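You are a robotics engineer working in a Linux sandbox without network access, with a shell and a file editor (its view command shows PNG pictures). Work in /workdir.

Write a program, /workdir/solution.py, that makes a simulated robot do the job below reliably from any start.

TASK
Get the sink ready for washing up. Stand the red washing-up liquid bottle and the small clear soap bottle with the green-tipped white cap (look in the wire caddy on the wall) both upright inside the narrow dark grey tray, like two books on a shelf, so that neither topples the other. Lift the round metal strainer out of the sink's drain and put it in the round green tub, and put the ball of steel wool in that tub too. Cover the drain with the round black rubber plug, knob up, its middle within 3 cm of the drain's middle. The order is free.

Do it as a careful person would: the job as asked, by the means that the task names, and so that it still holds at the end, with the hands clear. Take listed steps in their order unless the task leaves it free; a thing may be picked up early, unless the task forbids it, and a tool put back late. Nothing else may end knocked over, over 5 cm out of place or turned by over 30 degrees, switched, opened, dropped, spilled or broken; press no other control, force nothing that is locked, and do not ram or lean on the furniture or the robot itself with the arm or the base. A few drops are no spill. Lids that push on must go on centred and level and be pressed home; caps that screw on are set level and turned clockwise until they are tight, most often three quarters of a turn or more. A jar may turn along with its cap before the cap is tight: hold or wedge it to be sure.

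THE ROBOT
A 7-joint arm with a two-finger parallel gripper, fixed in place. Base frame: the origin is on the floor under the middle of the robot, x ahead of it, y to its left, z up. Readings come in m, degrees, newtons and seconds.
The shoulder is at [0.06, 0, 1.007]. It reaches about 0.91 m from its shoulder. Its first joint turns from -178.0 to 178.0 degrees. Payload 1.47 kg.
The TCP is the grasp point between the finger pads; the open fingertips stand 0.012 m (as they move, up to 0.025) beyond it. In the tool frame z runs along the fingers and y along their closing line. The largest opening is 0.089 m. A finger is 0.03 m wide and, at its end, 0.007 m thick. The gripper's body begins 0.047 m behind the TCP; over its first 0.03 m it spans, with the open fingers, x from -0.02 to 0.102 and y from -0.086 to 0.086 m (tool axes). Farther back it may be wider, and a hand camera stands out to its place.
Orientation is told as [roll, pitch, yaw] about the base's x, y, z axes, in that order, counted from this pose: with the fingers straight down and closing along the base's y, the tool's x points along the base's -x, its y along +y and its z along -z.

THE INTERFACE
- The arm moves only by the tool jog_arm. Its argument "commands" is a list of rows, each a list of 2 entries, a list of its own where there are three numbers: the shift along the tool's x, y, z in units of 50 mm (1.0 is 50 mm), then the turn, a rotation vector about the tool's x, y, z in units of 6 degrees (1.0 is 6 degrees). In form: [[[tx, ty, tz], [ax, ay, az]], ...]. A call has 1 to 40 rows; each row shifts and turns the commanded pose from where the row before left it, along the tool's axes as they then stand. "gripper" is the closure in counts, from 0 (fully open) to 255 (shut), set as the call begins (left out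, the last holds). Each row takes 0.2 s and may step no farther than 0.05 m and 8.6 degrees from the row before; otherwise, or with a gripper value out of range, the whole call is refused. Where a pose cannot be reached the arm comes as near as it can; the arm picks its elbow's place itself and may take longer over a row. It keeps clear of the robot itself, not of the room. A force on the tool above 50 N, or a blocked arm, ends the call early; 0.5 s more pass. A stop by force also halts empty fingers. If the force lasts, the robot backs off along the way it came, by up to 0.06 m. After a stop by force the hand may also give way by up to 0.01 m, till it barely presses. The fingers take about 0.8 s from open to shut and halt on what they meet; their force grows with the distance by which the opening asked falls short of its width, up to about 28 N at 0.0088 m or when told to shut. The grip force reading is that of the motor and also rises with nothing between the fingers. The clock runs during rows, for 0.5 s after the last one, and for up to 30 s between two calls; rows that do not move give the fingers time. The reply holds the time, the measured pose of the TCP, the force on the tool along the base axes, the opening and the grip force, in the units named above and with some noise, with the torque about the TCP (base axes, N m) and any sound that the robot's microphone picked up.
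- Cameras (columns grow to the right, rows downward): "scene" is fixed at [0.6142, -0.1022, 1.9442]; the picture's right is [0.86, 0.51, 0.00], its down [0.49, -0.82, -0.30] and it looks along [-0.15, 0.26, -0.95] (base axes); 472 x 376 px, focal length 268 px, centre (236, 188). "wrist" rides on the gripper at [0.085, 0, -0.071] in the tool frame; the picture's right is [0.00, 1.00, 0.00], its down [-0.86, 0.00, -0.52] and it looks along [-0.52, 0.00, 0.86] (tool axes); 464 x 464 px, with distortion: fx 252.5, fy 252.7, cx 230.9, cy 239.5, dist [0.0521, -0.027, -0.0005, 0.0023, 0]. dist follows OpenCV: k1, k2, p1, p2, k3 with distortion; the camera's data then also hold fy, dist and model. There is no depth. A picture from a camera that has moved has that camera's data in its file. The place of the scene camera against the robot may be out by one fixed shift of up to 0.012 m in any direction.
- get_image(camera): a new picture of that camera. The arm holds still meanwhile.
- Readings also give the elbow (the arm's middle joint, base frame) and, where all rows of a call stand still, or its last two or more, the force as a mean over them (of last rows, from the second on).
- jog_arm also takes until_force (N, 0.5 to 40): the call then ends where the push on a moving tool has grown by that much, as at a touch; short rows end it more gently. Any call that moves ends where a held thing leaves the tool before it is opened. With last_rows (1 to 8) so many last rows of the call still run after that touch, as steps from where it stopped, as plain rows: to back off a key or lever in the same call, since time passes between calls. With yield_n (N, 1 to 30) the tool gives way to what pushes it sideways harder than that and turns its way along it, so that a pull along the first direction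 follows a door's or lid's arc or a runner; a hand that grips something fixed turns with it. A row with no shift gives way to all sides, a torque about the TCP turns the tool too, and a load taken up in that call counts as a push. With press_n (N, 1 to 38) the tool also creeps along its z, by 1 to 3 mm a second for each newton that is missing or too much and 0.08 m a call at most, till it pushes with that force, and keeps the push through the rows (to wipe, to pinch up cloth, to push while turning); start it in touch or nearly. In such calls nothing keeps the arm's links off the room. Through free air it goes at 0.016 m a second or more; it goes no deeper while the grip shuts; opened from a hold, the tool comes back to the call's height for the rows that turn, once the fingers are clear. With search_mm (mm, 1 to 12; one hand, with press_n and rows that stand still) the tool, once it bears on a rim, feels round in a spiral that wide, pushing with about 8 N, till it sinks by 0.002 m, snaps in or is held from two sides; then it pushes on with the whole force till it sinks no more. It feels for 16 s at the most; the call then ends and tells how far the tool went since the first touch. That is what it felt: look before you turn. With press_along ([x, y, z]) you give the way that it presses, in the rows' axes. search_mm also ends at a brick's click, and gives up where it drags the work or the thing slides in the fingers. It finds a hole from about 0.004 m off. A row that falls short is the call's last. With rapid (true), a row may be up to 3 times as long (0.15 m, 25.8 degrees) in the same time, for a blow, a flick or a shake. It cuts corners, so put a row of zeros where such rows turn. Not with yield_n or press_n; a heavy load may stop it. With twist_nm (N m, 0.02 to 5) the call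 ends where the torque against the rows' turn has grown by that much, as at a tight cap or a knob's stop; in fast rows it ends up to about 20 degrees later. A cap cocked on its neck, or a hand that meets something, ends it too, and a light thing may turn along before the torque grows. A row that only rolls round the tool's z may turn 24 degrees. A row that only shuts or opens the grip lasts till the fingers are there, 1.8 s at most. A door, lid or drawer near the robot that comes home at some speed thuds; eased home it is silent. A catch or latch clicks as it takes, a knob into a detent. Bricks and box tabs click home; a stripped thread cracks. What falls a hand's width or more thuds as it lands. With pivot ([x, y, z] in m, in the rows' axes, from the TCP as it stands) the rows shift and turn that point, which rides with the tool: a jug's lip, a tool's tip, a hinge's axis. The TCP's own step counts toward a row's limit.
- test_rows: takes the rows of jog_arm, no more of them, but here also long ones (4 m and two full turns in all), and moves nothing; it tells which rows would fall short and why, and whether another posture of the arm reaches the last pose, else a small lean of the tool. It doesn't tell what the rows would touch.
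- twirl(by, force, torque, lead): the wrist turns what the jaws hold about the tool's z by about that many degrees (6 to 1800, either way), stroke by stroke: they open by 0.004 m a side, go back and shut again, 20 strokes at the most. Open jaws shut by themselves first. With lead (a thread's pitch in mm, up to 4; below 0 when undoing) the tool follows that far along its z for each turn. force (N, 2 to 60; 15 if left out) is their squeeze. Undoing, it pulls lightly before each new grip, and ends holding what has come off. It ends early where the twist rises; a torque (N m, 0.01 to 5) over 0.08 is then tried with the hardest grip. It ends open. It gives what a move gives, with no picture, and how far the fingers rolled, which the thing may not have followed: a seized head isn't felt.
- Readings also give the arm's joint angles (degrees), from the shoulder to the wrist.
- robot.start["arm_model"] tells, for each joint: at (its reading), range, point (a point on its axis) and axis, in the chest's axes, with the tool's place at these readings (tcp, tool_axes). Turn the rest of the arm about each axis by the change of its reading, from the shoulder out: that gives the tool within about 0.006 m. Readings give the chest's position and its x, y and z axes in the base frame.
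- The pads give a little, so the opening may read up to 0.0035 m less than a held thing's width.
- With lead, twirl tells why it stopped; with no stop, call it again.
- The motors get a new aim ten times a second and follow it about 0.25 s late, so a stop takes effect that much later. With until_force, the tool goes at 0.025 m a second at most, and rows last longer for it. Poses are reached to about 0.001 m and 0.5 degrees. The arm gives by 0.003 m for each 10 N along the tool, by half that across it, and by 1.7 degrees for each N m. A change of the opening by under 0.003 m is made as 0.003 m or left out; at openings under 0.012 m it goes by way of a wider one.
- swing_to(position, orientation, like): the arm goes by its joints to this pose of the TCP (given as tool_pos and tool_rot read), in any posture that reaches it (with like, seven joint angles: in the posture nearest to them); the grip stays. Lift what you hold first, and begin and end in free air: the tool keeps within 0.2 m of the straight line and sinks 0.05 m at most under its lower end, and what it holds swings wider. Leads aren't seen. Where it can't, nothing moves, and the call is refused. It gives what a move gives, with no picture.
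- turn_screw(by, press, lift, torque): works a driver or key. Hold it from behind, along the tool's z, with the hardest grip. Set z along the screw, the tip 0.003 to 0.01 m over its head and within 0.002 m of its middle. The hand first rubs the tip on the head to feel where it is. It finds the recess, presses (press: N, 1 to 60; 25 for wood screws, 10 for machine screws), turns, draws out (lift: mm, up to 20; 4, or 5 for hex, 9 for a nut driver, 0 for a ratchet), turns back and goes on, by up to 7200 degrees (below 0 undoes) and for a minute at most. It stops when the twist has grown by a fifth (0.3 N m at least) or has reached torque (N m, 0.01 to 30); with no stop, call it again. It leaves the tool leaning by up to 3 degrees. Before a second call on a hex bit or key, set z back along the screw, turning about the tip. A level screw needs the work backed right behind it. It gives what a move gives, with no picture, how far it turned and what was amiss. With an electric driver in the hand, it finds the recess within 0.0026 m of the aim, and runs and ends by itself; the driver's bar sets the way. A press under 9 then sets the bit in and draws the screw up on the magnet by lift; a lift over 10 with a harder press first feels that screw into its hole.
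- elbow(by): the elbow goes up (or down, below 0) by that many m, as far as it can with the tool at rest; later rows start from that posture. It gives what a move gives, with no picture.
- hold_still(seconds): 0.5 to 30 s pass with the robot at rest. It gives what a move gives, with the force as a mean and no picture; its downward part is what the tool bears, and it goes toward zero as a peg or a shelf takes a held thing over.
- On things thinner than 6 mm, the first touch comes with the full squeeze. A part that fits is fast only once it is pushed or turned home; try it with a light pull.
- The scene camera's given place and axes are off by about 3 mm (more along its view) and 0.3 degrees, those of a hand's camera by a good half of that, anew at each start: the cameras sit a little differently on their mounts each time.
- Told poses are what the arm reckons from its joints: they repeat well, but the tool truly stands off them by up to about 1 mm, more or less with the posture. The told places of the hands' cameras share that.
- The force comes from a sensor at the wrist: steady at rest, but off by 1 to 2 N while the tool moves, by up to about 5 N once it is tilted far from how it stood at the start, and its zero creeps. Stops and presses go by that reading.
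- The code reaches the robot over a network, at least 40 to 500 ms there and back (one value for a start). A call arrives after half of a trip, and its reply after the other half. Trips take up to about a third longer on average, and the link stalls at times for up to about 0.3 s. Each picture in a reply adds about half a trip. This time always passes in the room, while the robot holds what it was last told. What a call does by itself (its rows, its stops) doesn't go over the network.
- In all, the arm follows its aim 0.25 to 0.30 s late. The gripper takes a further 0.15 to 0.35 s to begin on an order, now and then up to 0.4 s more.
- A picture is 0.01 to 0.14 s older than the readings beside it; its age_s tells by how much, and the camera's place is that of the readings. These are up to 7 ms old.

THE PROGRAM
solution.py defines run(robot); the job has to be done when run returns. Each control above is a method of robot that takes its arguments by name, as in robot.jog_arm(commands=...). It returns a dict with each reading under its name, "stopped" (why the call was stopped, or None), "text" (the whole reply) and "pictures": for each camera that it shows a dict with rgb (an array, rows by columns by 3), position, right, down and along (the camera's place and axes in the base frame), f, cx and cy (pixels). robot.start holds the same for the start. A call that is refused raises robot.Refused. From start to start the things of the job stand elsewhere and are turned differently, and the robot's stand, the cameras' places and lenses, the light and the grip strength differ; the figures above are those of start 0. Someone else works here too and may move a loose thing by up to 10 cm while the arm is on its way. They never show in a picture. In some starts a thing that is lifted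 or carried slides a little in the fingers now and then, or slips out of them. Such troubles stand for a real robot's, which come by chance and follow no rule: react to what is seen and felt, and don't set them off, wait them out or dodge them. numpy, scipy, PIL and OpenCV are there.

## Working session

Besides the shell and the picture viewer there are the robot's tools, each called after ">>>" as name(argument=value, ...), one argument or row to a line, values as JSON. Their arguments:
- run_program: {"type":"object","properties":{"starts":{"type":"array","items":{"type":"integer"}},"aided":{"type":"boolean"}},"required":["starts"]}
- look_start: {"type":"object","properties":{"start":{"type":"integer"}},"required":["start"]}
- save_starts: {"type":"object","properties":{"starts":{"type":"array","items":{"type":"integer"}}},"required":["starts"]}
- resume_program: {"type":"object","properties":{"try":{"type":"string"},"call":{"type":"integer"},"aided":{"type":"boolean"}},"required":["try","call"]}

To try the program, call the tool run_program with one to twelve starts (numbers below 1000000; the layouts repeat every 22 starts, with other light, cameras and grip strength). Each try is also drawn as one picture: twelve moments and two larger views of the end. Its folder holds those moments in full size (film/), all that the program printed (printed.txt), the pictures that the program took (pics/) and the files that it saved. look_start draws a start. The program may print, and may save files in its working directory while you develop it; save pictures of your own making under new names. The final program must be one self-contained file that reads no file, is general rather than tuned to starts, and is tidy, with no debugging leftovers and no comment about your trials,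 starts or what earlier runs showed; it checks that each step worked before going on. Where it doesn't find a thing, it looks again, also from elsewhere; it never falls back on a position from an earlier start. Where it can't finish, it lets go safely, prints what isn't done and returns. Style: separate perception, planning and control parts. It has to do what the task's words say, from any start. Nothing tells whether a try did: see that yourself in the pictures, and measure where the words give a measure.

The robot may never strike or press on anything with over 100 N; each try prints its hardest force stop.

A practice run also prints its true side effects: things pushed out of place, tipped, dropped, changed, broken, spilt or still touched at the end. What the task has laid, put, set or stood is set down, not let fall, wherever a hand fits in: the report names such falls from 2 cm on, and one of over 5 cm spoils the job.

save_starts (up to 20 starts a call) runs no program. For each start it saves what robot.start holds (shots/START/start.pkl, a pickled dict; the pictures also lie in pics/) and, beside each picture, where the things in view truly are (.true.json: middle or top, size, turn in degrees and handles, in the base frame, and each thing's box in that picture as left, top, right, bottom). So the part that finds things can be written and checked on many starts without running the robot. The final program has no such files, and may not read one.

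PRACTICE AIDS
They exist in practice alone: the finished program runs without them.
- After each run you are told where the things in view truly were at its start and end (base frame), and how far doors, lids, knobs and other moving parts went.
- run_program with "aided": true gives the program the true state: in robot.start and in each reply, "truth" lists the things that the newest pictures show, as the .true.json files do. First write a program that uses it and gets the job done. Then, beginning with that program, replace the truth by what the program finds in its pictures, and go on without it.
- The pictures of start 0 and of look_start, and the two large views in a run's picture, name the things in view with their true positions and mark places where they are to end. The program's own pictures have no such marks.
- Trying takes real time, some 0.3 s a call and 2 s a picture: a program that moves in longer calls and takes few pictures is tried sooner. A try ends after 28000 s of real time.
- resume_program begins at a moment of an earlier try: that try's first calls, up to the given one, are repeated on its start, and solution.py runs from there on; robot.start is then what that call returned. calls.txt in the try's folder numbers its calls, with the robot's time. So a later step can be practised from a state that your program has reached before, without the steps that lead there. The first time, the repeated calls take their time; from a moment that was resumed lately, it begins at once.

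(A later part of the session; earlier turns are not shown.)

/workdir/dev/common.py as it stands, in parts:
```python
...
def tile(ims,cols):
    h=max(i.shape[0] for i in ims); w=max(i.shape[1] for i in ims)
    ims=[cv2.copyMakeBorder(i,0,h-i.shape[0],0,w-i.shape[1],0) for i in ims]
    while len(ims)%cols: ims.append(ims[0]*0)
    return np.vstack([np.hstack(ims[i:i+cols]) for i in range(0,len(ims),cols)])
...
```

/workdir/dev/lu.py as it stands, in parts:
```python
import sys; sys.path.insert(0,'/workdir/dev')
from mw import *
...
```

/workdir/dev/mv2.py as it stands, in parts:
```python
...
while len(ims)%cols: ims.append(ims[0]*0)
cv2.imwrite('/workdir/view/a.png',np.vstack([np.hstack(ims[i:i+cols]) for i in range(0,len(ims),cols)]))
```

>>> run_program(
  starts=[40,41,42,43,44,45,46,47,48,49,50,51],
)

```text
start 40: the program ran to its end; ended at 287 s after 160 calls; force stops 0; side effects: none; picture: runs/024_start40/film.png
truly, at the start (base frame, m): washing-up liquid bottle middle [0.257, -0.539, 0.921], turned -124.0 degrees; door tray top [0.422, -0.398, 0.824], turned 90.0 degrees; dish soap bottle middle [0.745, 0.1, 0.995], turned -90.0 degrees; drain strainer middle [0.547, 0.047, 0.629], turned -90.0 degrees; small plastic tub middle [0.345, -0.726, 0.852], turned 87.0 degrees; steel scourer middle [0.5, -0.61, 0.835], turned -90.0 degrees; sink plug middle [0.284, -0.358, 0.835], turned 14.0 degrees; plug hole top [0.547, 0.047, 0.654], turned -90.0 degrees; rubber band end middle [0.629, -0.184, 0.985]; rubber band middle [0.666, -0.12, 1.026]; swivel spout middle [0.626, -0.157, 0.958], turned to 41.0 degrees (shut 41.0, open 0.0); rubber band middle [0.669, -0.117, 1.025]; rubber band middle [0.674, -0.113, 1.025];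 rubber band middle [0.677, -0.11, 1.025]; rubber band middle [0.68, -0.107, 1.025]; rubber band middle [0.683, -0.105, 1.024]
truly, at the end (base frame, m): washing-up liquid bottle middle [0.423, -0.354, 0.925], turned -89.0 degrees; dish soap bottle middle [0.423, -0.446, 0.875], turned 88.0 degrees; drain strainer middle [0.336, -0.714, 0.854], turned -168.0 degrees; small plastic tub middle [0.346, -0.728, 0.852], turned 86.0 degrees; steel scourer middle [0.363, -0.762, 0.839], turned -82.0 degrees; sink plug middle [0.551, 0.048, 0.669], turned 69.0 degrees; plug hole top [0.547, 0.047, 0.654], turned -90.0 degrees; cap of the red washing-up liquid bottle middle [0.423, -0.354, 1.022], turned -89.0 degrees; soap bottle cap middle [0.423, -0.446, 0.932], turned 88.0 degrees; storage tray middle [0.422, -0.398, 0.861], turned 90.0 degrees; swivel spout middle [0.626, -0.157, 0.958], turned to 41.0 degrees (shut 41.0, open 0.0); rubber band middle [0.666, -0.12, 1.026]; wire utensil holder middle [0.672, -0.422, 0.935], turned -90.0 degrees; rubber band middle [0.674, -0.113, 1.025]; microfibre towel middle [0.73, -0.227, 1.189], its own corners [[0.743, -0.171, 1.033], [0.744, -0.28, 1.072], [0.718, -0.268, 1.079], [0.717, -0.197, 1.063]], 6% lying open; mixer lever middle [0.7, -0.09, 1.071], turned to -0.0 degrees (shut 0.0, open 24.0)
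truly, parts that move: swivel spout turns from 41 (shut) to 0 (open) degrees: 41 at the start, 41 to 41 on the way, 41 at the end; filter tap knob turns from 0 (shut) to 90 (open) degrees: -0 at the start, -0 to -0 on the way, -0 at the end; mixer lever turns from 0 (shut) to 24 (open) degrees: -0 at the start, -0 to -0 on the way, -0 at the end; hot-cold swing of the mixer lever turns from 41 (shut) to -41 (open) degrees: 41 at the start, 41 to 41 on the way, 41 at the end; top drawer of the right unit slides from 0 (shut) to 455 (open) mm: 0 at the start, 0 to 0 on the way, 0 at the end; second drawer of the right unit slides from 0 (shut) to 455 (open) mm: 0 at the start, 0 to 0 on the way, 0 at the end; plain cupboard door turns from 0 (shut) to 100 (open) degrees: 0 at the start, 0 to 0 on the way, 0 at the end

start 41: the program ran to its end; ended at 267 s after 149 calls; force stops 0; side effects: none; picture: runs/024_start41/film.png
truly, at the start (base frame, m): washing-up liquid bottle middle [0.26, -0.538, 0.921], turned -91.0 degrees; door tray top [0.507, -0.41, 0.825], turned 115.0 degrees; dish soap bottle middle [0.767, 0.045, 0.995], turned 100.0 degrees; drain strainer middle [0.547, -0.003, 0.629], turned -90.0 degrees; small plastic tub middle [0.369, -0.73, 0.852], turned -8.0 degrees; steel scourer middle [0.5, -0.66, 0.835], turned -90.0 degrees; sink plug middle [0.287, -0.413, 0.835], turned -161.0 degrees; plug hole top [0.547, -0.003, 0.654], turned -90.0 degrees; cap of the red washing-up liquid bottle middle [0.26, -0.538, 1.018], turned -91.0 degrees
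truly, at the end (base frame, m): washing-up liquid bottle middle [0.487, -0.372, 0.927], turned -64.0 degrees; door tray top [0.507, -0.41, 0.825], turned 115.0 degrees; dish soap bottle middle [0.528, -0.457, 0.876], turned 112.0 degrees; drain strainer middle [0.368, -0.714, 0.856], turned -166.0 degrees; small plastic tub middle [0.372, -0.732, 0.852], turned -9.0 degrees; steel scourer middle [0.39, -0.765, 0.839], turned -80.0 degrees; sink plug middle [0.552, -0.003, 0.669], turned -101.0 degrees; plug hole top [0.547, -0.003, 0.654], turned -90.0 degrees; cap of the red washing-up liquid bottle middle [0.487, -0.373, 1.024], turned -64.0 degrees; soap bottle cap middle [0.528, -0.458, 0.933], turned 112.0 degrees; rubber band end middle [0.629, -0.234, 0.985]; storage tray middle [0.507, -0.411, 0.862], turned 115.0 degrees; swivel spout middle [0.626, -0.207, 0.958], turned to 41.0 degrees (shut 41.0, open 0.0); rubber band middle [0.666, -0.17, 1.026]; microfibre towel middle [0.73, -0.277, 1.189], its own corners [[0.743, -0.221, 1.033], [0.744, -0.33, 1.072], [0.718, -0.318, 1.079], [0.717, -0.247, 1.063]], 6% lying open; wire utensil holder middle [0.672, -0.472, 0.935], turned -90.0 degrees
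truly, parts that move: swivel spout turns from 41 (shut) to 0 (open) degrees: 41 at the start, 41 to 41 on the way, 41 at the end; filter tap knob turns from 0 (shut) to 90 (open) degrees: -0 at the start, -0 to -0 on the way, -0 at the end; mixer lever turns from 0 (shut) to 24 (open) degrees: -0 at the start, -0 to -0 on the way, -0 at the end; hot-cold swing of the mixer lever turns from 41 (shut) to -41 (open) degrees: 41 at the start, 41 to 41 on the way, 41 at the end; top drawer of the right unit slides from 0 (shut) to 455 (open) mm: 0 at the start, 0 to 0 on the way, 0 at the end

start 42: the program ran to its end; ended at 248 s after 148 calls; force stops 0; side effects: none; picture: runs/024_start42/film.png
truly, at the start (base frame, m): washing-up liquid bottle middle [0.324, -0.496, 0.921], turned -12.0 degrees; door tray top [0.483, -0.351, 0.824], turned -101.0 degrees; dish soap bottle middle [0.745, 0.15, 0.995], turned -90.0 degrees; drain strainer middle [0.547, 0.097, 0.629], turned -90.0 degrees; small plastic tub middle [0.322, -0.642, 0.852], turned -10.0 degrees; steel scourer middle [0.5, -0.56, 0.835], turned -90.0 degrees; sink plug middle [0.286, -0.293, 0.835], turned -15.0 degrees; plug hole top [0.547, 0.097, 0.654], turned -90.0 degrees; cap of the red washing-up liquid bottle middle [0.324, -0.496, 1.018], turned -12.0 degrees
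truly, at the end (base frame, m): washing-up liquid bottle middle [0.489, -0.307, 0.925], turned 82.0 degrees; door tray top [0.483, -0.351, 0.824], turned -101.0 degrees; dish soap bottle middle [0.473, -0.402, 0.875], turned -111.0 degrees; drain strainer middle [0.311, -0.634, 0.851], turned -143.0 degrees; small plastic tub middle [0.322, -0.642, 0.852], turned -10.0 degrees; steel scourer middle [0.332, -0.671, 0.839], turned -53.0 degrees; sink plug middle [0.549, 0.097, 0.669], turned 88.0 degrees; plug hole top [0.547, 0.097, 0.654], turned -90.0 degrees; cap of the red washing-up liquid bottle middle [0.489, -0.307, 1.022], turned 82.0 degrees; soap bottle cap middle [0.473, -0.402, 0.932], turned -111.0 degrees; storage tray middle [0.483, -0.351, 0.861], turned -101.0 degrees; swivel spout middle [0.626, -0.107, 0.958], turned to 41.0 degrees (shut 41.0, open 0.0); wire utensil holder middle [0.672, -0.372, 0.935], turned -90.0 degrees; rubber band middle [0.666, -0.07, 1.026]; microfibre towel middle [0.73, -0.177, 1.189], its own corners [[0.743, -0.121, 1.033], [0.744, -0.23, 1.072], [0.718, -0.218, 1.079], [0.717, -0.147, 1.063]], 6% lying open; rubber band middle [0.669, -0.067, 1.025]
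truly, parts that move: swivel spout turns from 41 (shut) to 0 (open) degrees: 41 at the start, 41 to 41 on the way, 41 at the end; mixer lever turns from 0 (shut) to 24 (open) degrees: -0 at the start, -0 to -0 on the way, -0 at the end; hot-cold swing of the mixer lever turns from 41 (shut) to -41 (open) degrees: 41 at the start, 41 to 41 on the way, 41 at the end; top drawer of the right unit slides from 0 (shut) to 455 (open) mm: 0 at the start, 0 to 0 on the way, 0 at the end; filter tap knob turns from 0 (shut) to 90 (open) degrees: -0 at the start, -0 to -0 on the way, -0 at the end

start 43: the program ran to its end; ended at 275 s after 149 calls; force stops 0; side effects: none; picture: runs/024_start43/film.png
truly, at the start (base frame, m): washing-up liquid bottle middle [0.377, -0.511, 0.921], turned -167.0 degrees; door tray top [0.63, -0.416, 0.824], turned 86.0 degrees; dish soap bottle middle [0.845, 0.1, 0.995], turned -90.0 degrees; drain strainer middle [0.647, 0.047, 0.629], turned -90.0 degrees; small plastic tub middle [0.412, -0.71, 0.852], turned -72.0 degrees; steel scourer middle [0.6, -0.61, 0.835], turned -90.0 degrees; sink plug middle [0.45, -0.369, 0.835], turned 20.0 degrees; plug hole top [0.647, 0.047, 0.654], turned -90.0 degrees; cap of the red washing-up liquid bottle middle [0.377, -0.511, 1.018], turned -167.0 degrees; rubber band end middle [0.729, -0.183, 0.985]; swivel spout middle [0.726, -0.157, 0.958], turned to 41.0 degrees (shut 41.0, open 0.0); rubber band middle [0.766, -0.12, 1.026]; rubber band middle [0.769, -0.117, 1.025]; rubber band middle [0.774, -0.112, 1.025]; rubber band middle [0.777, -0.11, 1.025]; storage tray middle [0.63, -0.416, 0.861], turned 86.0 degrees
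truly, at the end (base frame, m): washing-up liquid bottle middle [0.629, -0.459, 0.925], turned -94.0 degrees; door tray top [0.63, -0.416, 0.824], turned 86.0 degrees; dish soap bottle middle [0.633, -0.365, 0.875], turned -96.0 degrees; drain strainer middle [0.404, -0.7, 0.851], turned -164.0 degrees; small plastic tub middle [0.414, -0.712, 0.852], turned -72.0 degrees; steel scourer middle [0.426, -0.736, 0.839], turned -144.0 degrees; sink plug middle [0.648, 0.05, 0.669], turned 67.0 degrees; plug hole top [0.647, 0.047, 0.654], turned -90.0 degrees; cap of the red washing-up liquid bottle middle [0.629, -0.459, 1.022], turned -94.0 degrees; soap bottle cap middle [0.633, -0.365, 0.932], turned -96.0 degrees; storage tray middle [0.63, -0.416, 0.861], turned 86.0 degrees; wire utensil holder middle [0.772, -0.422, 0.935], turned -90.0 degrees; swivel spout middle [0.726, -0.157, 0.958], turned to 41.0 degrees (shut 41.0, open 0.0); microfibre towel middle [0.83, -0.227, 1.189], its own corners [[0.843, -0.171, 1.033], [0.844, -0.28, 1.072], [0.818, -0.268, 1.079], [0.817, -0.196, 1.063]], 6% lying open; mixer lever middle [0.8, -0.089, 1.071], turned to -0.0 degrees (shut 0.0, open 24.0); cutting board middle [0.878, -0.45, 0.949], turned -90.0 degrees
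truly, parts that move: swivel spout turns from 41 (shut) to 0 (open) degrees: 41 at the start, 41 to 41 on the way, 41 at the end; mixer lever turns from 0 (shut) to 24 (open) degrees: -0 at the start, -0 to -0 on the way, -0 at the end; hot-cold swing of the mixer lever turns from 41 (shut) to -41 (open) degrees: 41 at the start, 41 to 41 on the way, 41 at the end; top drawer of the right unit slides from 0 (shut) to 455 (open) mm: 0 at the start, 0 to 0 on the way, 0 at the end

start 44: the program ran to its end; ended at 283 s after 161 calls; force stops 0; side effects: none; picture: runs/024_start44/film.png
truly, at the start (base frame, m): washing-up liquid bottle middle [0.597, -0.158, 0.921], turned 51.0 degrees; door tray top [0.648, 0.053, 0.824], turned -58.0 degrees; dish soap bottle middle [0.497, 0.647, 0.995], turned -84.0 degrees; drain strainer middle [0.389, 0.456, 0.629], turned -45.0 degrees; small plastic tub middle [0.772, -0.182, 0.852], turned -46.0 degrees; steel scourer middle [0.82, -0.042, 0.835], turned -45.0 degrees; sink plug middle [0.514, -0.056, 0.835], turned -74.0 degrees; plug hole top [0.389, 0.456, 0.654], turned -45.0 degrees; dish brush middle [0.4, 0.669, 1.222], turned -45.0 degrees; mixer lever middle [0.594, 0.468, 1.071], turned to -0.0 degrees (shut 0.0, open 24.0); rubber band middle [0.59, 0.422, 1.026]; rubber band middle [0.591, 0.426, 1.025]
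truly, at the end (base frame, m): washing-up liquid bottle middle [0.622, 0.09, 0.925], turned 125.0 degrees; door tray top [0.648, 0.053, 0.824], turned -58.0 degrees; dish soap bottle middle [0.672, 0.013, 0.875], turned 122.0 degrees; drain strainer middle [0.76, -0.186, 0.852], turned -88.0 degrees; small plastic tub middle [0.773, -0.182, 0.852], turned -45.0 degrees; steel scourer middle [0.801, -0.185, 0.839], turned -75.0 degrees; sink plug middle [0.388, 0.46, 0.669], turned -14.0 degrees; plug hole top [0.389, 0.456, 0.654], turned -45.0 degrees; cap of the red washing-up liquid bottle middle [0.622, 0.09, 1.022], turned 125.0 degrees; soap bottle cap middle [0.672, 0.013, 0.932], turned 122.0 degrees; storage tray middle [0.648, 0.053, 0.861], turned -58.0 degrees; swivel spout middle [0.588, 0.367, 0.958], turned to 41.0 degrees (shut 41.0, open 0.0); wire utensil holder middle [0.809, 0.212, 0.935], turned -45.0 degrees; microfibre towel middle [0.712, 0.391, 1.189], its own corners [[0.681, 0.44, 1.033], [0.759, 0.363, 1.072], [0.732, 0.354, 1.079], [0.681, 0.404, 1.063]], 6% lying open; mixer lever middle [0.594, 0.468, 1.071], turned to -0.0 degrees (shut 0.0, open 24.0); cutting board middle [0.904, 0.268, 0.949], turned -45.0 degrees
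truly, parts that move: mixer lever turns from 0 (shut) to 24 (open) degrees: -0 at the start, -0 to -0 on the way, -0 at the end; swivel spout turns from 41 (shut) to 0 (open) degrees: 41 at the start, 41 to 41 on the way, 41 at the end; filter tap knob turns from 0 (shut) to 90 (open) degrees: -0 at the start, -0 to -0 on the way, -0 at the end; hot-cold swing of the mixer lever turns from 41 (shut) to -41 (open) degrees: 41 at the start, 41 to 41 on the way, 41 at the end; top drawer of the right unit slides from 0 (shut) to 455 (open) mm: 0 at the start, 0 to 0 on the way, 0 at the end

start 45: the program ran to its end; ended at 276 s after 149 calls; force stops 0; side effects: none; picture: runs/024_start45/film.png
truly, at the start (base frame, m): washing-up liquid bottle middle [0.358, -0.505, 0.921], turned 10.0 degrees; door tray top [0.536, -0.378, 0.824], turned 100.0 degrees; dish soap bottle middle [0.795, 0.1, 0.995], turned -90.0 degrees; drain strainer middle [0.597, 0.047, 0.629], turned -90.0 degrees; small plastic tub middle [0.384, -0.685, 0.852], turned -33.0 degrees; steel scourer middle [0.55, -0.61, 0.835], turned -90.0 degrees; sink plug middle [0.354, -0.348, 0.835], turned -67.0 degrees; plug hole top [0.597, 0.047, 0.654], turned -90.0 degrees; cap of the red washing-up liquid bottle middle [0.358, -0.505, 1.018], turned 10.0 degrees
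truly, at the end (base frame, m): washing-up liquid bottle middle [0.543, -0.421, 0.925], turned 99.0 degrees; door tray top [0.536, -0.378, 0.824], turned 99.0 degrees; dish soap bottle middle [0.528, -0.329, 0.875], turned -82.0 degrees; drain strainer middle [0.377, -0.682, 0.851], turned -130.0 degrees; small plastic tub middle [0.384, -0.685, 0.852], turned -33.0 degrees; steel scourer middle [0.412, -0.707, 0.839], turned -7.0 degrees; sink plug middle [0.596, 0.047, 0.669], turned -15.0 degrees; plug hole top [0.597, 0.047, 0.654], turned -90.0 degrees; cap of the red washing-up liquid bottle middle [0.543, -0.421, 1.022], turned 99.0 degrees; soap bottle cap middle [0.528, -0.329, 0.932], turned -82.0 degrees; storage tray middle [0.536, -0.378, 0.861], turned 99.0 degrees; swivel spout middle [0.676, -0.157, 0.958], turned to 41.0 degrees (shut 41.0, open 0.0); microfibre towel middle [0.78, -0.227, 1.189], its own corners [[0.793, -0.171, 1.033], [0.794, -0.28, 1.072], [0.768, -0.268, 1.079], [0.767, -0.196, 1.063]], 6% lying open; wire utensil holder middle [0.722, -0.422, 0.935], turned -90.0 degrees; mixer lever middle [0.75, -0.089, 1.071], turned to -0.0 degrees (shut 0.0, open 24.0); cutting board middle [0.828, -0.45, 0.949], turned -90.0 degrees
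truly, parts that move: swivel spout turns from 41 (shut) to 0 (open) degrees: 41 at the start, 41 to 41 on the way, 41 at the end; mixer lever turns from 0 (shut) to 24 (open) degrees: -0 at the start, -0 to -0 on the way, -0 at the end; hot-cold swing of the mixer lever turns from 41 (shut) to -41 (open) degrees: 41 at the start, 41 to 41 on the way, 41 at the end

start 46: the program ran to its end; ended at 296 s after 149 calls; force stops 0; side effects: none; picture: runs/024_start46/film.png
truly, at the start (base frame, m): washing-up liquid bottle middle [0.357, -0.571, 0.921], turned 89.0 degrees; door tray top [0.475, -0.449, 0.824], turned 114.0 degrees; dish soap bottle middle [0.745, 0.05, 0.995], turned -90.0 degrees; drain strainer middle [0.547, -0.003, 0.629], turned -90.0 degrees; small plastic tub middle [0.317, -0.722, 0.852], turned -18.0 degrees; steel scourer middle [0.5, -0.66, 0.835], turned -90.0 degrees; sink plug middle [0.316, -0.446, 0.835], turned -85.0 degrees; plug hole top [0.547, -0.003, 0.654], turned -90.0 degrees; dish brush middle [0.706, 0.139, 1.222], turned -90.0 degrees; soap bottle cap middle [0.745, 0.05, 1.051], turned -90.0 degrees; mixer lever middle [0.7, -0.14, 1.071], turned to -0.0 degrees (shut 0.0, open 24.0); hot-cold swing of the mixer lever middle [0.71, -0.131, 1.051], turned to 41.0 degrees (shut 41.0, open -41.0); swivel spout middle [0.626, -0.207, 0.958], turned to 41.0 degrees (shut 41.0, open 0.0); rubber band end middle [0.629, -0.234, 0.985]; scouring pad middle [0.754, 0.188, 0.98]; dish sponge middle [0.754, 0.161, 0.958]
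truly, at the end (base frame, m): washing-up liquid bottle middle [0.458, -0.408, 0.925], turned 111.0 degrees; door tray top [0.475, -0.449, 0.824], turned 114.0 degrees; dish soap bottle middle [0.498, -0.493, 0.875], turned 116.0 degrees; drain strainer middle [0.309, -0.715, 0.851], turned -145.0 degrees; small plastic tub middle [0.317, -0.722, 0.852], turned -18.0 degrees; steel scourer middle [0.334, -0.754, 0.839], turned -100.0 degrees; sink plug middle [0.552, 0.0, 0.669], turned -26.0 degrees; plug hole top [0.547, -0.003, 0.654], turned -90.0 degrees; cap of the red washing-up liquid bottle middle [0.458, -0.407, 1.022], turned 111.0 degrees; soap bottle cap middle [0.498, -0.493, 0.932], turned 116.0 degrees; storage tray middle [0.475, -0.449, 0.861], turned 114.0 degrees; swivel spout middle [0.626, -0.207, 0.958], turned to 41.0 degrees (shut 41.0, open 0.0); wire utensil holder middle [0.672, -0.472, 0.935], turned -90.0 degrees; microfibre towel middle [0.73, -0.277, 1.189], its own corners [[0.743, -0.221, 1.033], [0.744, -0.33, 1.072], [0.718, -0.318, 1.079], [0.717, -0.247, 1.063]], 6% lying open; mixer lever middle [0.7, -0.14, 1.071], turned to -0.0 degrees (shut 0.0, open 24.0); cutting board middle [0.778, -0.5, 0.949], turned -90.0 degrees
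truly, parts that move: mixer lever turns from 0 (shut) to 24 (open) degrees: -0 at the start, -0 to -0 on the way, -0 at the end; hot-cold swing of the mixer lever turns from 41 (shut) to -41 (open) degrees: 41 at the start, 41 to 41 on the way, 41 at the end; swivel spout turns from 41 (shut) to 0 (open) degrees: 41 at the start, 41 to 41 on the way, 41 at the end; filter tap knob turns from 0 (shut) to 90 (open) degrees: -0 at the start, -0 to -0 on the way, -0 at the end; top drawer of the right unit slides from 0 (shut) to 455 (open) mm: 0 at the start, 0 to 0 on the way, 0 at the end

start 47: the program ran to its end; ended at 272 s after 151 calls; force stops 0; side effects: none; picture: runs/024_start47/film.png
truly, at the start (base frame, m): washing-up liquid bottle middle [0.28, -0.569, 0.921], turned -32.0 degrees; door tray top [0.51, -0.423, 0.824], turned -93.0 degrees; dish soap bottle middle [0.757, 0.039, 0.995], turned 1.0 degrees; drain strainer middle [0.547, -0.003, 0.629], turned -90.0 degrees; small plastic tub middle [0.291, -0.721, 0.852], turned 0.0 degrees; steel scourer middle [0.476, -0.702, 0.835], turned 0.0 degrees; sink plug middle [0.28, -0.402, 0.835], turned 80.0 degrees; plug hole top [0.547, -0.003, 0.654], turned -90.0 degrees; cap of the red washing-up liquid bottle middle [0.28, -0.569, 1.018], turned -32.0 degrees
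truly, at the end (base frame, m): washing-up liquid bottle middle [0.511, -0.379, 0.925], turned 80.0 degrees; door tray top [0.51, -0.423, 0.824], turned -93.0 degrees; dish soap bottle middle [0.51, -0.471, 0.875], turned -96.0 degrees; drain strainer middle [0.283, -0.72, 0.851], turned -122.0 degrees; small plastic tub middle [0.291, -0.721, 0.852], turned 0.0 degrees; steel scourer middle [0.324, -0.739, 0.839], turned 63.0 degrees; sink plug middle [0.55, -0.002, 0.669], turned 141.0 degrees; plug hole top [0.547, -0.003, 0.654], turned -90.0 degrees; cap of the red washing-up liquid bottle middle [0.511, -0.379, 1.022], turned 80.0 degrees; soap bottle cap middle [0.51, -0.471, 0.932], turned -96.0 degrees; rubber band end middle [0.629, -0.234, 0.985]; storage tray middle [0.51, -0.423, 0.861], turned -93.0 degrees; swivel spout middle [0.626, -0.207, 0.958], turned to 41.0 degrees (shut 41.0, open 0.0); microfibre towel middle [0.73, -0.277, 1.189], its own corners [[0.743, -0.221, 1.033], [0.744, -0.33, 1.072], [0.718, -0.318, 1.079], [0.717, -0.247, 1.063]], 6% lying open; wire utensil holder middle [0.672, -0.472, 0.935], turned -90.0 degrees; mixer lever middle [0.7, -0.14, 1.071], turned to -0.0 degrees (shut 0.0, open 24.0)
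truly, parts that move: swivel spout turns from 41 (shut) to 0 (open) degrees: 41 at the start, 41 to 41 on the way, 41 at the end; mixer lever turns from 0 (shut) to 24 (open) degrees: -0 at the start, -0 to -0 on the way, -0 at the end; filter tap knob turns from 0 (shut) to 90 (open) degrees: -0 at the start, -0 to -0 on the way, -0 at the end; hot-cold swing of the mixer lever turns from 41 (shut) to -41 (open) degrees: 41 at the start, 41 to 41 on the way, 41 at the end; top drawer of the right unit slides from 0 (shut) to 455 (open) mm: 0 at the start, 0 to 0 on the way, 0 at the end

start 48: the program ran to its end; ended at 257 s after 149 calls; force stops 0; side effects: none; picture: runs/024_start48/film.png
truly, at the start (base frame, m): washing-up liquid bottle middle [0.329, -0.487, 0.921], turned 12.0 degrees; door tray top [0.578, -0.382, 0.824], turned -83.0 degrees; dish soap bottle middle [0.815, 0.098, 0.995], turned 82.0 degrees; drain strainer middle [0.597, 0.047, 0.629], turned -90.0 degrees; small plastic tub middle [0.43, -0.69, 0.852], turned -90.0 degrees; steel scourer middle [0.55, -0.61, 0.835], turned -90.0 degrees; sink plug middle [0.425, -0.355, 0.835], turned 76.0 degrees; plug hole top [0.597, 0.047, 0.654], turned -90.0 degrees; cap of the red washing-up liquid bottle middle [0.329, -0.487, 1.018], turned 12.0 degrees; rubber band end middle [0.679, -0.184, 0.985]; storage tray middle [0.578, -0.382, 0.861], turned -83.0 degrees; swivel spout middle [0.676, -0.157, 0.958], turned to 41.0 degrees (shut 41.0, open 0.0); microfibre towel middle [0.78, -0.227, 1.189], its own corners [[0.793, -0.171, 1.033], [0.794, -0.28, 1.072], [0.768, -0.268, 1.079], [0.767, -0.197, 1.063]], 6% lying open; rubber band middle [0.716, -0.12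, 1.026]; rubber band middle [0.719, -0.117, 1.025]
truly, at the end (base frame, m): washing-up liquid bottle middle [0.585, -0.427, 0.925], turned 92.0 degrees; door tray top [0.578, -0.382, 0.824], turned -83.0 degrees; dish soap bottle middle [0.573, -0.334, 0.875], turned 91.0 degrees; drain strainer middle [0.42, -0.689, 0.846], turned -161.0 degrees; small plastic tub middle [0.434, -0.692, 0.852], turned -90.0 degrees; steel scourer middle [0.469, -0.707, 0.839], turned -48.0 degrees; sink plug middle [0.598, 0.049, 0.669], turned 127.0 degrees; plug hole top [0.597, 0.047, 0.654], turned -90.0 degrees; cap of the red washing-up liquid bottle middle [0.585, -0.427, 1.022], turned 92.0 degrees; soap bottle cap middle [0.573, -0.334, 0.932], turned 91.0 degrees; rubber band end middle [0.679, -0.184, 0.985]; storage tray middle [0.578, -0.382, 0.861], turned -83.0 degrees; swivel spout middle [0.676, -0.157, 0.958], turned to 41.0 degrees (shut 41.0, open 0.0); microfibre towel middle [0.78, -0.227, 1.189], its own corners [[0.793, -0.171, 1.033], [0.794, -0.28, 1.072], [0.768, -0.268, 1.079], [0.767, -0.197, 1.063]], 6% lying open; wire utensil holder middle [0.722, -0.422, 0.935], turned -90.0 degrees; mixer lever middle [0.75, -0.09, 1.071], turned to -0.0 degrees (shut 0.0, open 24.0)
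truly, parts that move: swivel spout turns from 41 (shut) to 0 (open) degrees: 41 at the start, 41 to 41 on the way, 41 at the end; mixer lever turns from 0 (shut) to 24 (open) degrees: -0 at the start, -0 to -0 on the way, -0 at the end; top drawer of the right unit slides from 0 (shut) to 455 (open) mm: 0 at the start, 0 to 0 on the way, 0 at the end

start 49: the program ran to its end; ended at 279 s after 156 calls; force stops 0; side effects: none; picture: runs/024_start49/film.png
truly, at the start (base frame, m): washing-up liquid bottle middle [0.289, -0.475, 0.921], turned 166.0 degrees; door tray top [0.502, -0.432, 0.824], turned -85.0 degrees; dish soap bottle middle [0.745, 0.15, 0.995], turned -90.0 degrees; drain strainer middle [0.547, 0.097, 0.629], turned -90.0 degrees; small plastic tub middle [0.292, -0.621, 0.852], turned -113.0 degrees; steel scourer middle [0.454, -0.687, 0.835], turned 25.0 degrees; sink plug middle [0.334, -0.341, 0.835], turned -81.0 degrees; plug hole top [0.547, 0.097, 0.654], turned -90.0 degrees; rubber band middle [0.666, -0.07, 1.026]; rubber band middle [0.669, -0.067, 1.025]; mixer lever middle [0.7, -0.04, 1.071], turned to -0.0 degrees (shut 0.0, open 24.0); rubber band middle [0.674, -0.063, 1.025]; rubber band middle [0.677, -0.06, 1.025]; rubber band middle [0.68, -0.057, 1.025]; rubber band middle [0.683, -0.055, 1.024]; hot-cold swing of the mixer lever middle [0.71, -0.031, 1.051], turned to 41.0 degrees (shut 41.0, open -41.0)
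truly, at the end (base frame, m): washing-up liquid bottle middle [0.506, -0.475, 0.925], turned -83.0 degrees; door tray top [0.502, -0.432, 0.824], turned -85.0 degrees; dish soap bottle middle [0.497, -0.382, 0.875], turned -83.0 degrees; drain strainer middle [0.287, -0.61, 0.851], turned -156.0 degrees; small plastic tub middle [0.292, -0.621, 0.852], turned -113.0 degrees; steel scourer middle [0.301, -0.649, 0.839], turned 40.0 degrees; sink plug middle [0.551, 0.097, 0.669], turned -17.0 degrees; plug hole top [0.547, 0.097, 0.654], turned -90.0 degrees; cap of the red washing-up liquid bottle middle [0.506, -0.475, 1.022], turned -83.0 degrees; soap bottle cap middle [0.497, -0.382, 0.932], turned -83.0 degrees; storage tray middle [0.502, -0.432, 0.861], turned -85.0 degrees; wire utensil holder middle [0.672, -0.372, 0.935], turned -90.0 degrees; swivel spout middle [0.626, -0.107, 0.958], turned to 41.0 degrees (shut 41.0, open 0.0); microfibre towel middle [0.73, -0.177, 1.189], its own corners [[0.743, -0.121, 1.033], [0.744, -0.23, 1.072], [0.718, -0.218, 1.079], [0.717, -0.147, 1.063]], 6% lying open; cutting board middle [0.778, -0.4, 0.949], turned -90.0 degrees; rubber band middle [0.666, -0.07, 1.026]
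truly, parts that move: mixer lever turns from 0 (shut) to 24 (open) degrees: -0 at the start, -0 to -0 on the way, -0 at the end; hot-cold swing of the mixer lever turns from 41 (shut) to -41 (open) degrees: 41 at the start, 41 to 41 on the way, 41 at the end; swivel spout turns from 41 (shut) to 0 (open) degrees: 41 at the start, 41 to 41 on the way, 41 at the end; filter tap knob turns from 0 (shut) to 90 (open) degrees: -0 at the start, -0 to -0 on the way, -0 at the end; top drawer of the right unit slides from 0 (shut) to 455 (open) mm: 0 at the start, 0 to 0 on the way, 0 at the end

start 50: the program ran to its end; ended at 295 s after 161 calls; force stops 0; side effects: none; picture: runs/024_start50/film.png
truly, at the start (base frame, m): washing-up liquid bottle middle [0.298, -0.538, 0.921], turned 20.0 degrees; door tray top [0.531, -0.489, 0.824], turned 91.0 degrees; dish soap bottle middle [0.745, 0.05, 0.995], turned -90.0 degrees; drain strainer middle [0.547, -0.003, 0.629], turned -90.0 degrees; small plastic tub middle [0.355, -0.754, 0.852], turned 111.0 degrees; steel scourer middle [0.5, -0.66, 0.835], turned -90.0 degrees; sink plug middle [0.365, -0.388, 0.835], turned 166.0 degrees; plug hole top [0.547, -0.003, 0.654], turned -90.0 degrees; cap of the red washing-up liquid bottle middle [0.298, -0.538, 1.018], turned 20.0 degrees
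truly, at the end (base frame, m): washing-up liquid bottle middle [0.533, -0.535, 0.925], turned 91.0 degrees; door tray top [0.531, -0.489, 0.824], turned 91.0 degrees; dish soap bottle middle [0.53, -0.439, 0.875], turned -91.0 degrees; drain strainer middle [0.347, -0.743, 0.854], turned 162.0 degrees; small plastic tub middle [0.357, -0.758, 0.852], turned 111.0 degrees; steel scourer middle [0.377, -0.792, 0.839], turned -125.0 degrees; sink plug middle [0.55, -0.002, 0.669], turned -140.0 degrees; plug hole top [0.547, -0.003, 0.654], turned -90.0 degrees; cap of the red washing-up liquid bottle middle [0.533, -0.535, 1.022], turned 91.0 degrees; soap bottle cap middle [0.53, -0.439, 0.932], turned -91.0 degrees; storage tray middle [0.531, -0.489, 0.861], turned 91.0 degrees; wire utensil holder middle [0.672, -0.472, 0.935], turned -90.0 degrees; swivel spout middle [0.626, -0.207, 0.958], turned to 41.0 degrees (shut 41.0, open 0.0); microfibre towel middle [0.73, -0.277, 1.189], its own corners [[0.743, -0.221, 1.033], [0.744, -0.33, 1.072], [0.718, -0.318, 1.079], [0.717, -0.246, 1.063]], 6% lying open; cutting board middle [0.778, -0.5, 0.949], turned -90.0 degrees; mixer lever middle [0.7, -0.139, 1.071], turned to -0.0 degrees (shut 0.0, open 24.0)
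truly, parts that move: swivel spout turns from 41 (shut) to 0 (open) degrees: 41 at the start, 41 to 41 on the way, 41 at the end; mixer lever turns from 0 (shut) to 24 (open) degrees: -0 at the start, -0 to -0 on the way, -0 at the end; hot-cold swing of the mixer lever turns from 41 (shut) to -41 (open) degrees: 41 at the start, 41 to 41 on the way, 41 at the end; top drawer of the right unit slides from 0 (shut) to 455 (open) mm: 0 at the start, 0 to 0 on the way, 0 at the end

start 51: the program ran to its end; ended at 373 s after 194 calls; force stops 0; side effects: none; picture: runs/024_start51/film.png
truly, at the start (base frame, m): washing-up liquid bottle middle [0.281, -0.521, 0.921], turned 85.0 degrees; door tray top [0.509, -0.439, 0.824], turned 119.0 degrees; dish soap bottle middle [0.76, 0.102, 0.995], turned -85.0 degrees; drain strainer middle [0.547, 0.047, 0.629], turned -90.0 degrees; small plastic tub middle [0.308, -0.699, 0.852], turned 26.0 degrees; steel scourer middle [0.483, -0.615, 0.835], turned 163.0 degrees; sink plug middle [0.338, -0.39, 0.835], turned 102.0 degrees; plug hole top [0.547, 0.047, 0.654], turned -90.0 degrees; rubber band middle [0.666, -0.12, 1.026]; rubber band middle [0.669, -0.117, 1.025]; rubber band middle [0.674, -0.113, 1.025]; rubber band middle [0.677, -0.11, 1.025]; mixer lever middle [0.7, -0.09, 1.071], turned to -0.0 degrees (shut 0.0, open 24.0); rubber band middle [0.68, -0.107, 1.025]; rubber band end middle [0.629, -0.184, 0.985]; rubber band middle [0.683, -0.105, 1.024]
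truly, at the end (base frame, m): washing-up liquid bottle middle [0.528, -0.474, 0.925], turned 119.0 degrees; door tray top [0.508, -0.436, 0.824], turned 119.0 degrees; dish soap bottle middle [0.484, -0.391, 0.875], turned 123.0 degrees; drain strainer middle [0.31, -0.695, 0.837], turned -166.0 degrees; small plastic tub middle [0.308, -0.699, 0.852], turned 26.0 degrees; steel scourer middle [0.621, -0.579, 0.835], turned 178.0 degrees; sink plug middle [0.55, 0.046, 0.669], turned 152.0 degrees; plug hole top [0.547, 0.047, 0.654], turned -90.0 degrees; cap of the red washing-up liquid bottle middle [0.528, -0.474, 1.022], turned 119.0 degrees; soap bottle cap middle [0.484, -0.391, 0.932], turned 123.0 degrees; storage tray middle [0.508, -0.436, 0.861], turned 119.0 degrees; wire utensil holder middle [0.672, -0.422, 0.935], turned -90.0 degrees; swivel spout middle [0.626, -0.157, 0.958], turned to 41.0 degrees (shut 41.0, open 0.0); microfibre towel middle [0.73, -0.227, 1.189], its own corners [[0.743, -0.171, 1.033], [0.744, -0.28, 1.072], [0.718, -0.268, 1.079], [0.717, -0.197, 1.063]], 6% lying open; rubber band middle [0.666, -0.12, 1.026]; rubber band middle [0.669, -0.117, 1.025]
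truly, parts that move: mixer lever turns from 0 (shut) to 24 (open) degrees: -0 at the start, -0 to -0 on the way, -0 at the end; swivel spout turns from 41 (shut) to 0 (open) degrees: 41 at the start, 41 to 41 on the way, 41 at the end; top drawer of the right unit slides from 0 (shut) to 455 (open) mm: 0 at the start, 0 to 0 on the way, 0 at the end; filter tap knob turns from 0 (shut) to 90 (open) degrees: -0 at the start, -0 to -0 on the way, -0 at the end
Not done: put the steel wool in the tub (the wool can't be reached).
```

View /workdir/runs/024_start51/film.png

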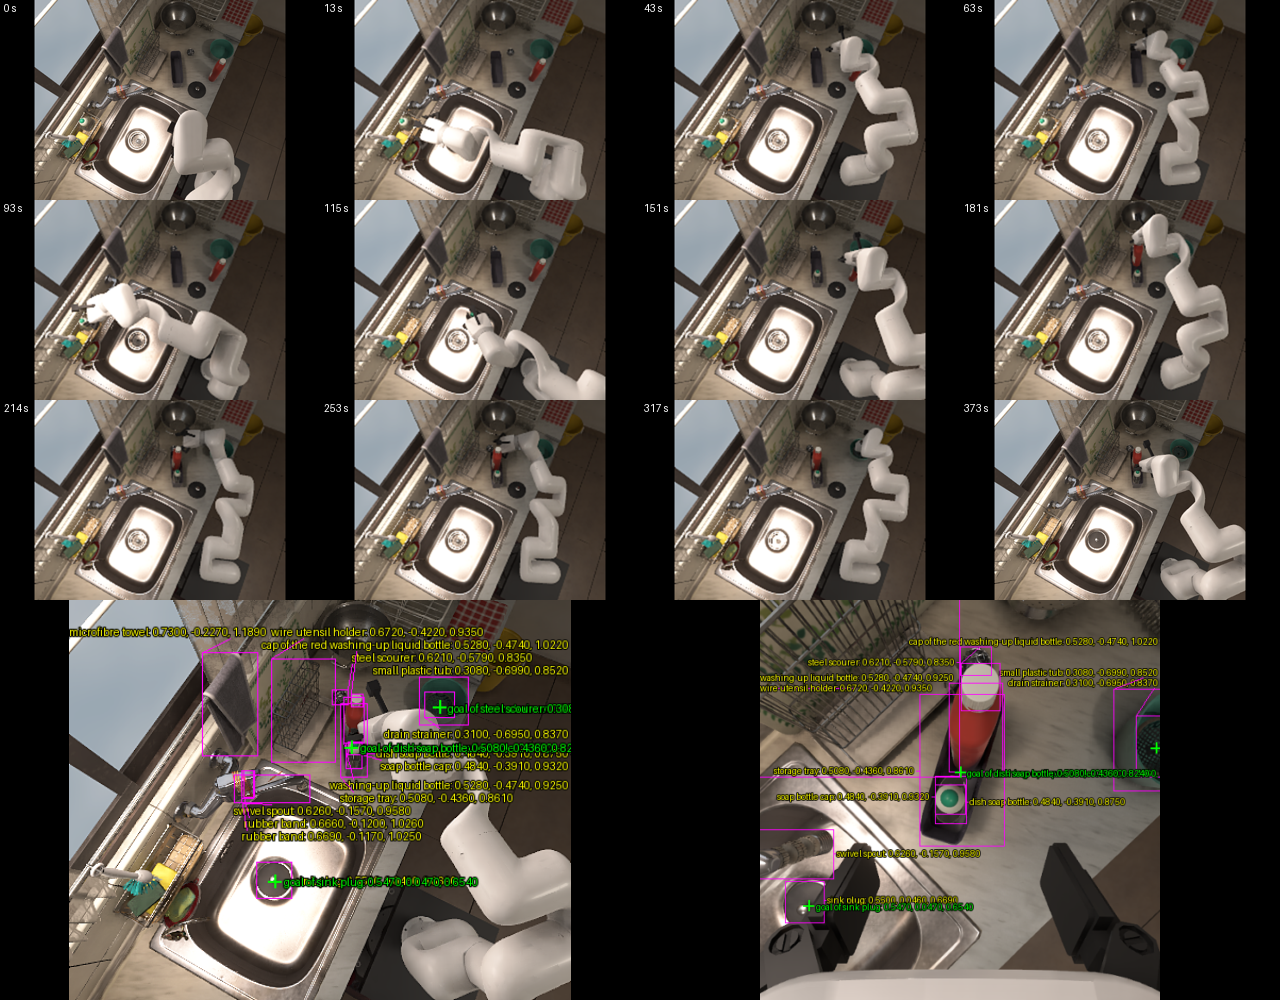

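```bash
cd /workdir; ls runs/024_start51 runs/024_start51/pics | head -80; cut -c1-200 runs/024_start51/calls.txt | head -70; cat runs/024_start51/printed.txt
```

```text
runs/024_start51:
calls.txt
film
film.png
pics
printed.txt
solution.py

runs/024_start51/pics:
000_scene.json
000_scene.png
000_wrist.json
000_wrist.png
001_scene.json
001_scene.png
006_wrist.json
006_wrist.png
009_wrist.json
009_wrist.png
012_wrist.json
012_wrist.png
014_wrist.json
014_wrist.png
016_wrist.json
016_wrist.png
021_wrist.json
021_wrist.png
025_wrist.json
025_wrist.png
029_wrist.json
029_wrist.png
034_wrist.json
034_wrist.png
038_wrist.json
038_wrist.png
041_wrist.json
041_wrist.png
052_wrist.json
052_wrist.png
059_wrist.json
059_wrist.png
062_wrist.json
062_wrist.png
075_wrist.json
075_wrist.png
079_wrist.json
079_wrist.png
089_wrist.json
089_wrist.png
092_wrist.json
092_wrist.png
096_wrist.json
096_wrist.png
099_wrist.json
099_wrist.png
109_wrist.json
109_wrist.png
112_wrist.json
112_wrist.png
122_wrist.json
122_wrist.png
125_wrist.json
125_wrist.png
129_wrist.json
129_wrist.png
134_wrist.json
134_wrist.png
137_wrist.json
137_wrist.png
145_wrist.json
145_wrist.png
150_wrist.json
150_wrist.png
153_wrist.json
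153_wrist.png
163_wrist.json
163_wrist.png
167_wrist.json
167_wrist.png
170_wrist.json
1 0.1 s get_image
2 4.5 s swing_to
3 6.6 s swing_to
4 6.8 s get_image
5 8.8 s jog_arm
6 10.6 s swing_to
7 10.8 s get_image
8 12.7 s swing_to
9 12.9 s get_image
10 14.5 s swing_to
11 14.7 s get_image
12 16.7 s swing_to
13 16.9 s get_image
14 19.0 s jog_arm
15 21.1 s swing_to
16 23.4 s swing_to
17 23.6 s get_image
18 31.9 s jog_arm
19 34.3 s swing_to
20 34.4 s get_image
21 35.4 s jog_arm
22 37.7 s jog_arm
23 37.9 s get_image
24 39.1 s jog_arm
25 41.4 s jog_arm
26 43.3 s swing_to
27 43.5 s get_image
28 48.1 s jog_arm
29 49.9 s swing_to
30 50.0 s get_image
31 51.1 s jog_arm
32 53.4 s jog_arm
33 53.5 s get_image
34 55.7 s jog_arm
35 58.2 s jog_arm
36 60.5 s jog_arm
37 63.2 s jog_arm
38 64.9 s jog_arm
39 67.2 s jog_arm
40 69.4 s swing_to
41 69.6 s get_image
42 86.9 s jog_arm
43 89.6 s swing_to
44 91.2 s swing_to
45 93.1 s swing_to
46 93.3 s get_image
47 94.3 s jog_arm
48 96.7 s jog_arm
49 96.8 s get_image
50 99.0 s jog_arm
51 101.3 s jog_arm
52 103.8 s jog_arm
53 107.7 s jog_arm
54 110.1 s jog_arm
55 112.5 s swing_to
56 114.7 s swing_to
57 116.6 s swing_to
58 118.5 s swing_to
59 118.8 s get_image
60 120.0 s swing_to
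61 121.2 s swing_to
62 121.3 s get_image
63 122.4 s jog_arm
64 123.5 s jog_arm
65 127.2 s jog_arm
66 130.7 s jog_arm
67 133.4 s jog_arm
68 135.6 s jog_arm
69 137.9 s jog_arm
70 138.1 s get_image
Not done: put the steel wool in the tub (the wool can't be reached).
```

```bash
cd /workdir; cat > dev/pv.py <<'E'
import sys; sys.path.insert(0,'/workdir/dev')
from common import *
d='/workdir/runs/'+sys.argv[1]+'/pics/'
ims=[]
for n in sys.argv[4].split(','):
    f=glob.glob(d+'%03d_*.png'%int(n))[0]; im=cv2.imread(f); s=float(sys.argv[3]); im=cv2.resize(im,None,fx=s,fy=s,interpolation=cv2.INTER_AREA)
    cv2.putText(im,n,(4,16),0,0.6,(0,255,255),2); ims.append(im)
cv2.imwrite('/workdir/view/a.png',tile(ims,int(sys.argv[2])))
E
python3 dev/pv.py 024_start51 3 0.85 21,25,29,34,38,41,52,112,122; ls runs/024_start51/pics | grep png | tr '\n' ' '; sed -n 70,200p runs/024_start51/calls.txt | awk '{printf "%s:%s:%s ",$1,$2,substr($4,1,3)}'
```

```text
000_scene.png 000_wrist.png 001_scene.png 006_wrist.png 009_wrist.png 012_wrist.png 014_wrist.png 016_wrist.png 021_wrist.png 025_wrist.png 029_wrist.png 034_wrist.png 038_wrist.png 041_wrist.png 052_wrist.png 059_wrist.png 062_wrist.png 075_wrist.png 079_wrist.png 089_wrist.png 092_wrist.png 096_wrist.png 099_wrist.png 109_wrist.png 112_wrist.png 122_wrist.png 125_wrist.png 129_wrist.png 134_wrist.png 137_wrist.png 145_wrist.png 150_wrist.png 153_wrist.png 163_wrist.png 167_wrist.png 170_wrist.png 175_wrist.png 178_wrist.png 187_wrist.png 189_wrist.png 196_wrist.png 199_wrist.png 202_wrist.png 206_wrist.png 220_wrist.png 223_wrist.png 226_wrist.png 228_wrist.png 70:138.1:get 71:140.7:jog 72:143.8:swi 73:144.0:get 74:150.8:jog 75:152.8:swi 76:153.0:get 77:154.0:jog 78:157.1:jog 79:157.3:get 80:159.6:jog 81:161.9:jog 82:164.6:jog 83:166.5:jog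 84:169.1:jog 85:170.7:jog 86:172.4:swi 87:172.6:get 88:174.2:swi 89:175.3:swi 90:175.5:get 91:176.5:jog 92:177.6:jog 93:181.3:jog 94:184.8:jog 95:187.9:jog 96:190.4:jog 97:192.8:jog 98:193.0:get 99:195.7:jog 100:197.4:swi 101:197.6:get 102:203.8:jog 103:204.8:swi 104:205.0:get 105:209.6:jog 106:212.3:swi 107:214.5:swi 108:214.7:get 109:216.5:jog 110:218.2:jog 111:218.4:get 112:220.0:jog 113:221.9:jog 114:223.0:jog 115:225.3:jog 116:227.0:swi 117:229.7:swi 118:229.8:get 119:234.3:jog 120:237.2:swi 121:239.2:swi 122:239.4:get 123:240.4:jog 124:242.7:jog 125:242.8:get 126:245.0:jog 127:247.7:jog 128:249.7:jog 129:252.6:jog 130:254.2:jog 131:256.5:jog 132:258.8:swi 133:262.3:swi 134:262.5:get 135:268.9:jog 136:270.0:swi 137:270.1:get 138:276.7:jog 139:277.6:swi 140:277.8:get 141:280.9:jog 142:283.6:swi 143:285.4:swi 144:285.6:get 145:287.3:jog 146:289.6:jog 147:289.8:get 148:292.0:jog 149:294.3:jog 150:297.0:jog 151:300.3:jog 152:302.5:swi 153:303.8:swi 154:306.3:swi 155:306.5:get 156:308.7:swi 157:308.9:get 158:309.9:jog 159:313.8:jog 160:316.9:jog 161:319.2:jog 162:321.5:jog 163:321.7:get 164:324.6:jog 165:327.6:swi 166:327.8:get 167:330.5:jog 168:331.9:swi 169:332.1:get 170:333.3:jog 171:335.6:jog 172:335.7:get 173:337.9:jog 174:340.4:jog 175:343.2:jog 176:345.6:jog 177:347.0:swi 178:348.8:swi 179:350.5:swi 180:351.5:jog 181:354.2:jog 182:357.0:jog 183:359.3:jog 184:361.6:jog 185:361.8:get 186:364.5:jog 187:366.0:swi 188:366.2:get 189:368.7:swi 190:370.8:swi 191:371.0:get 192:372.6:swi 193:372.8:get 
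```

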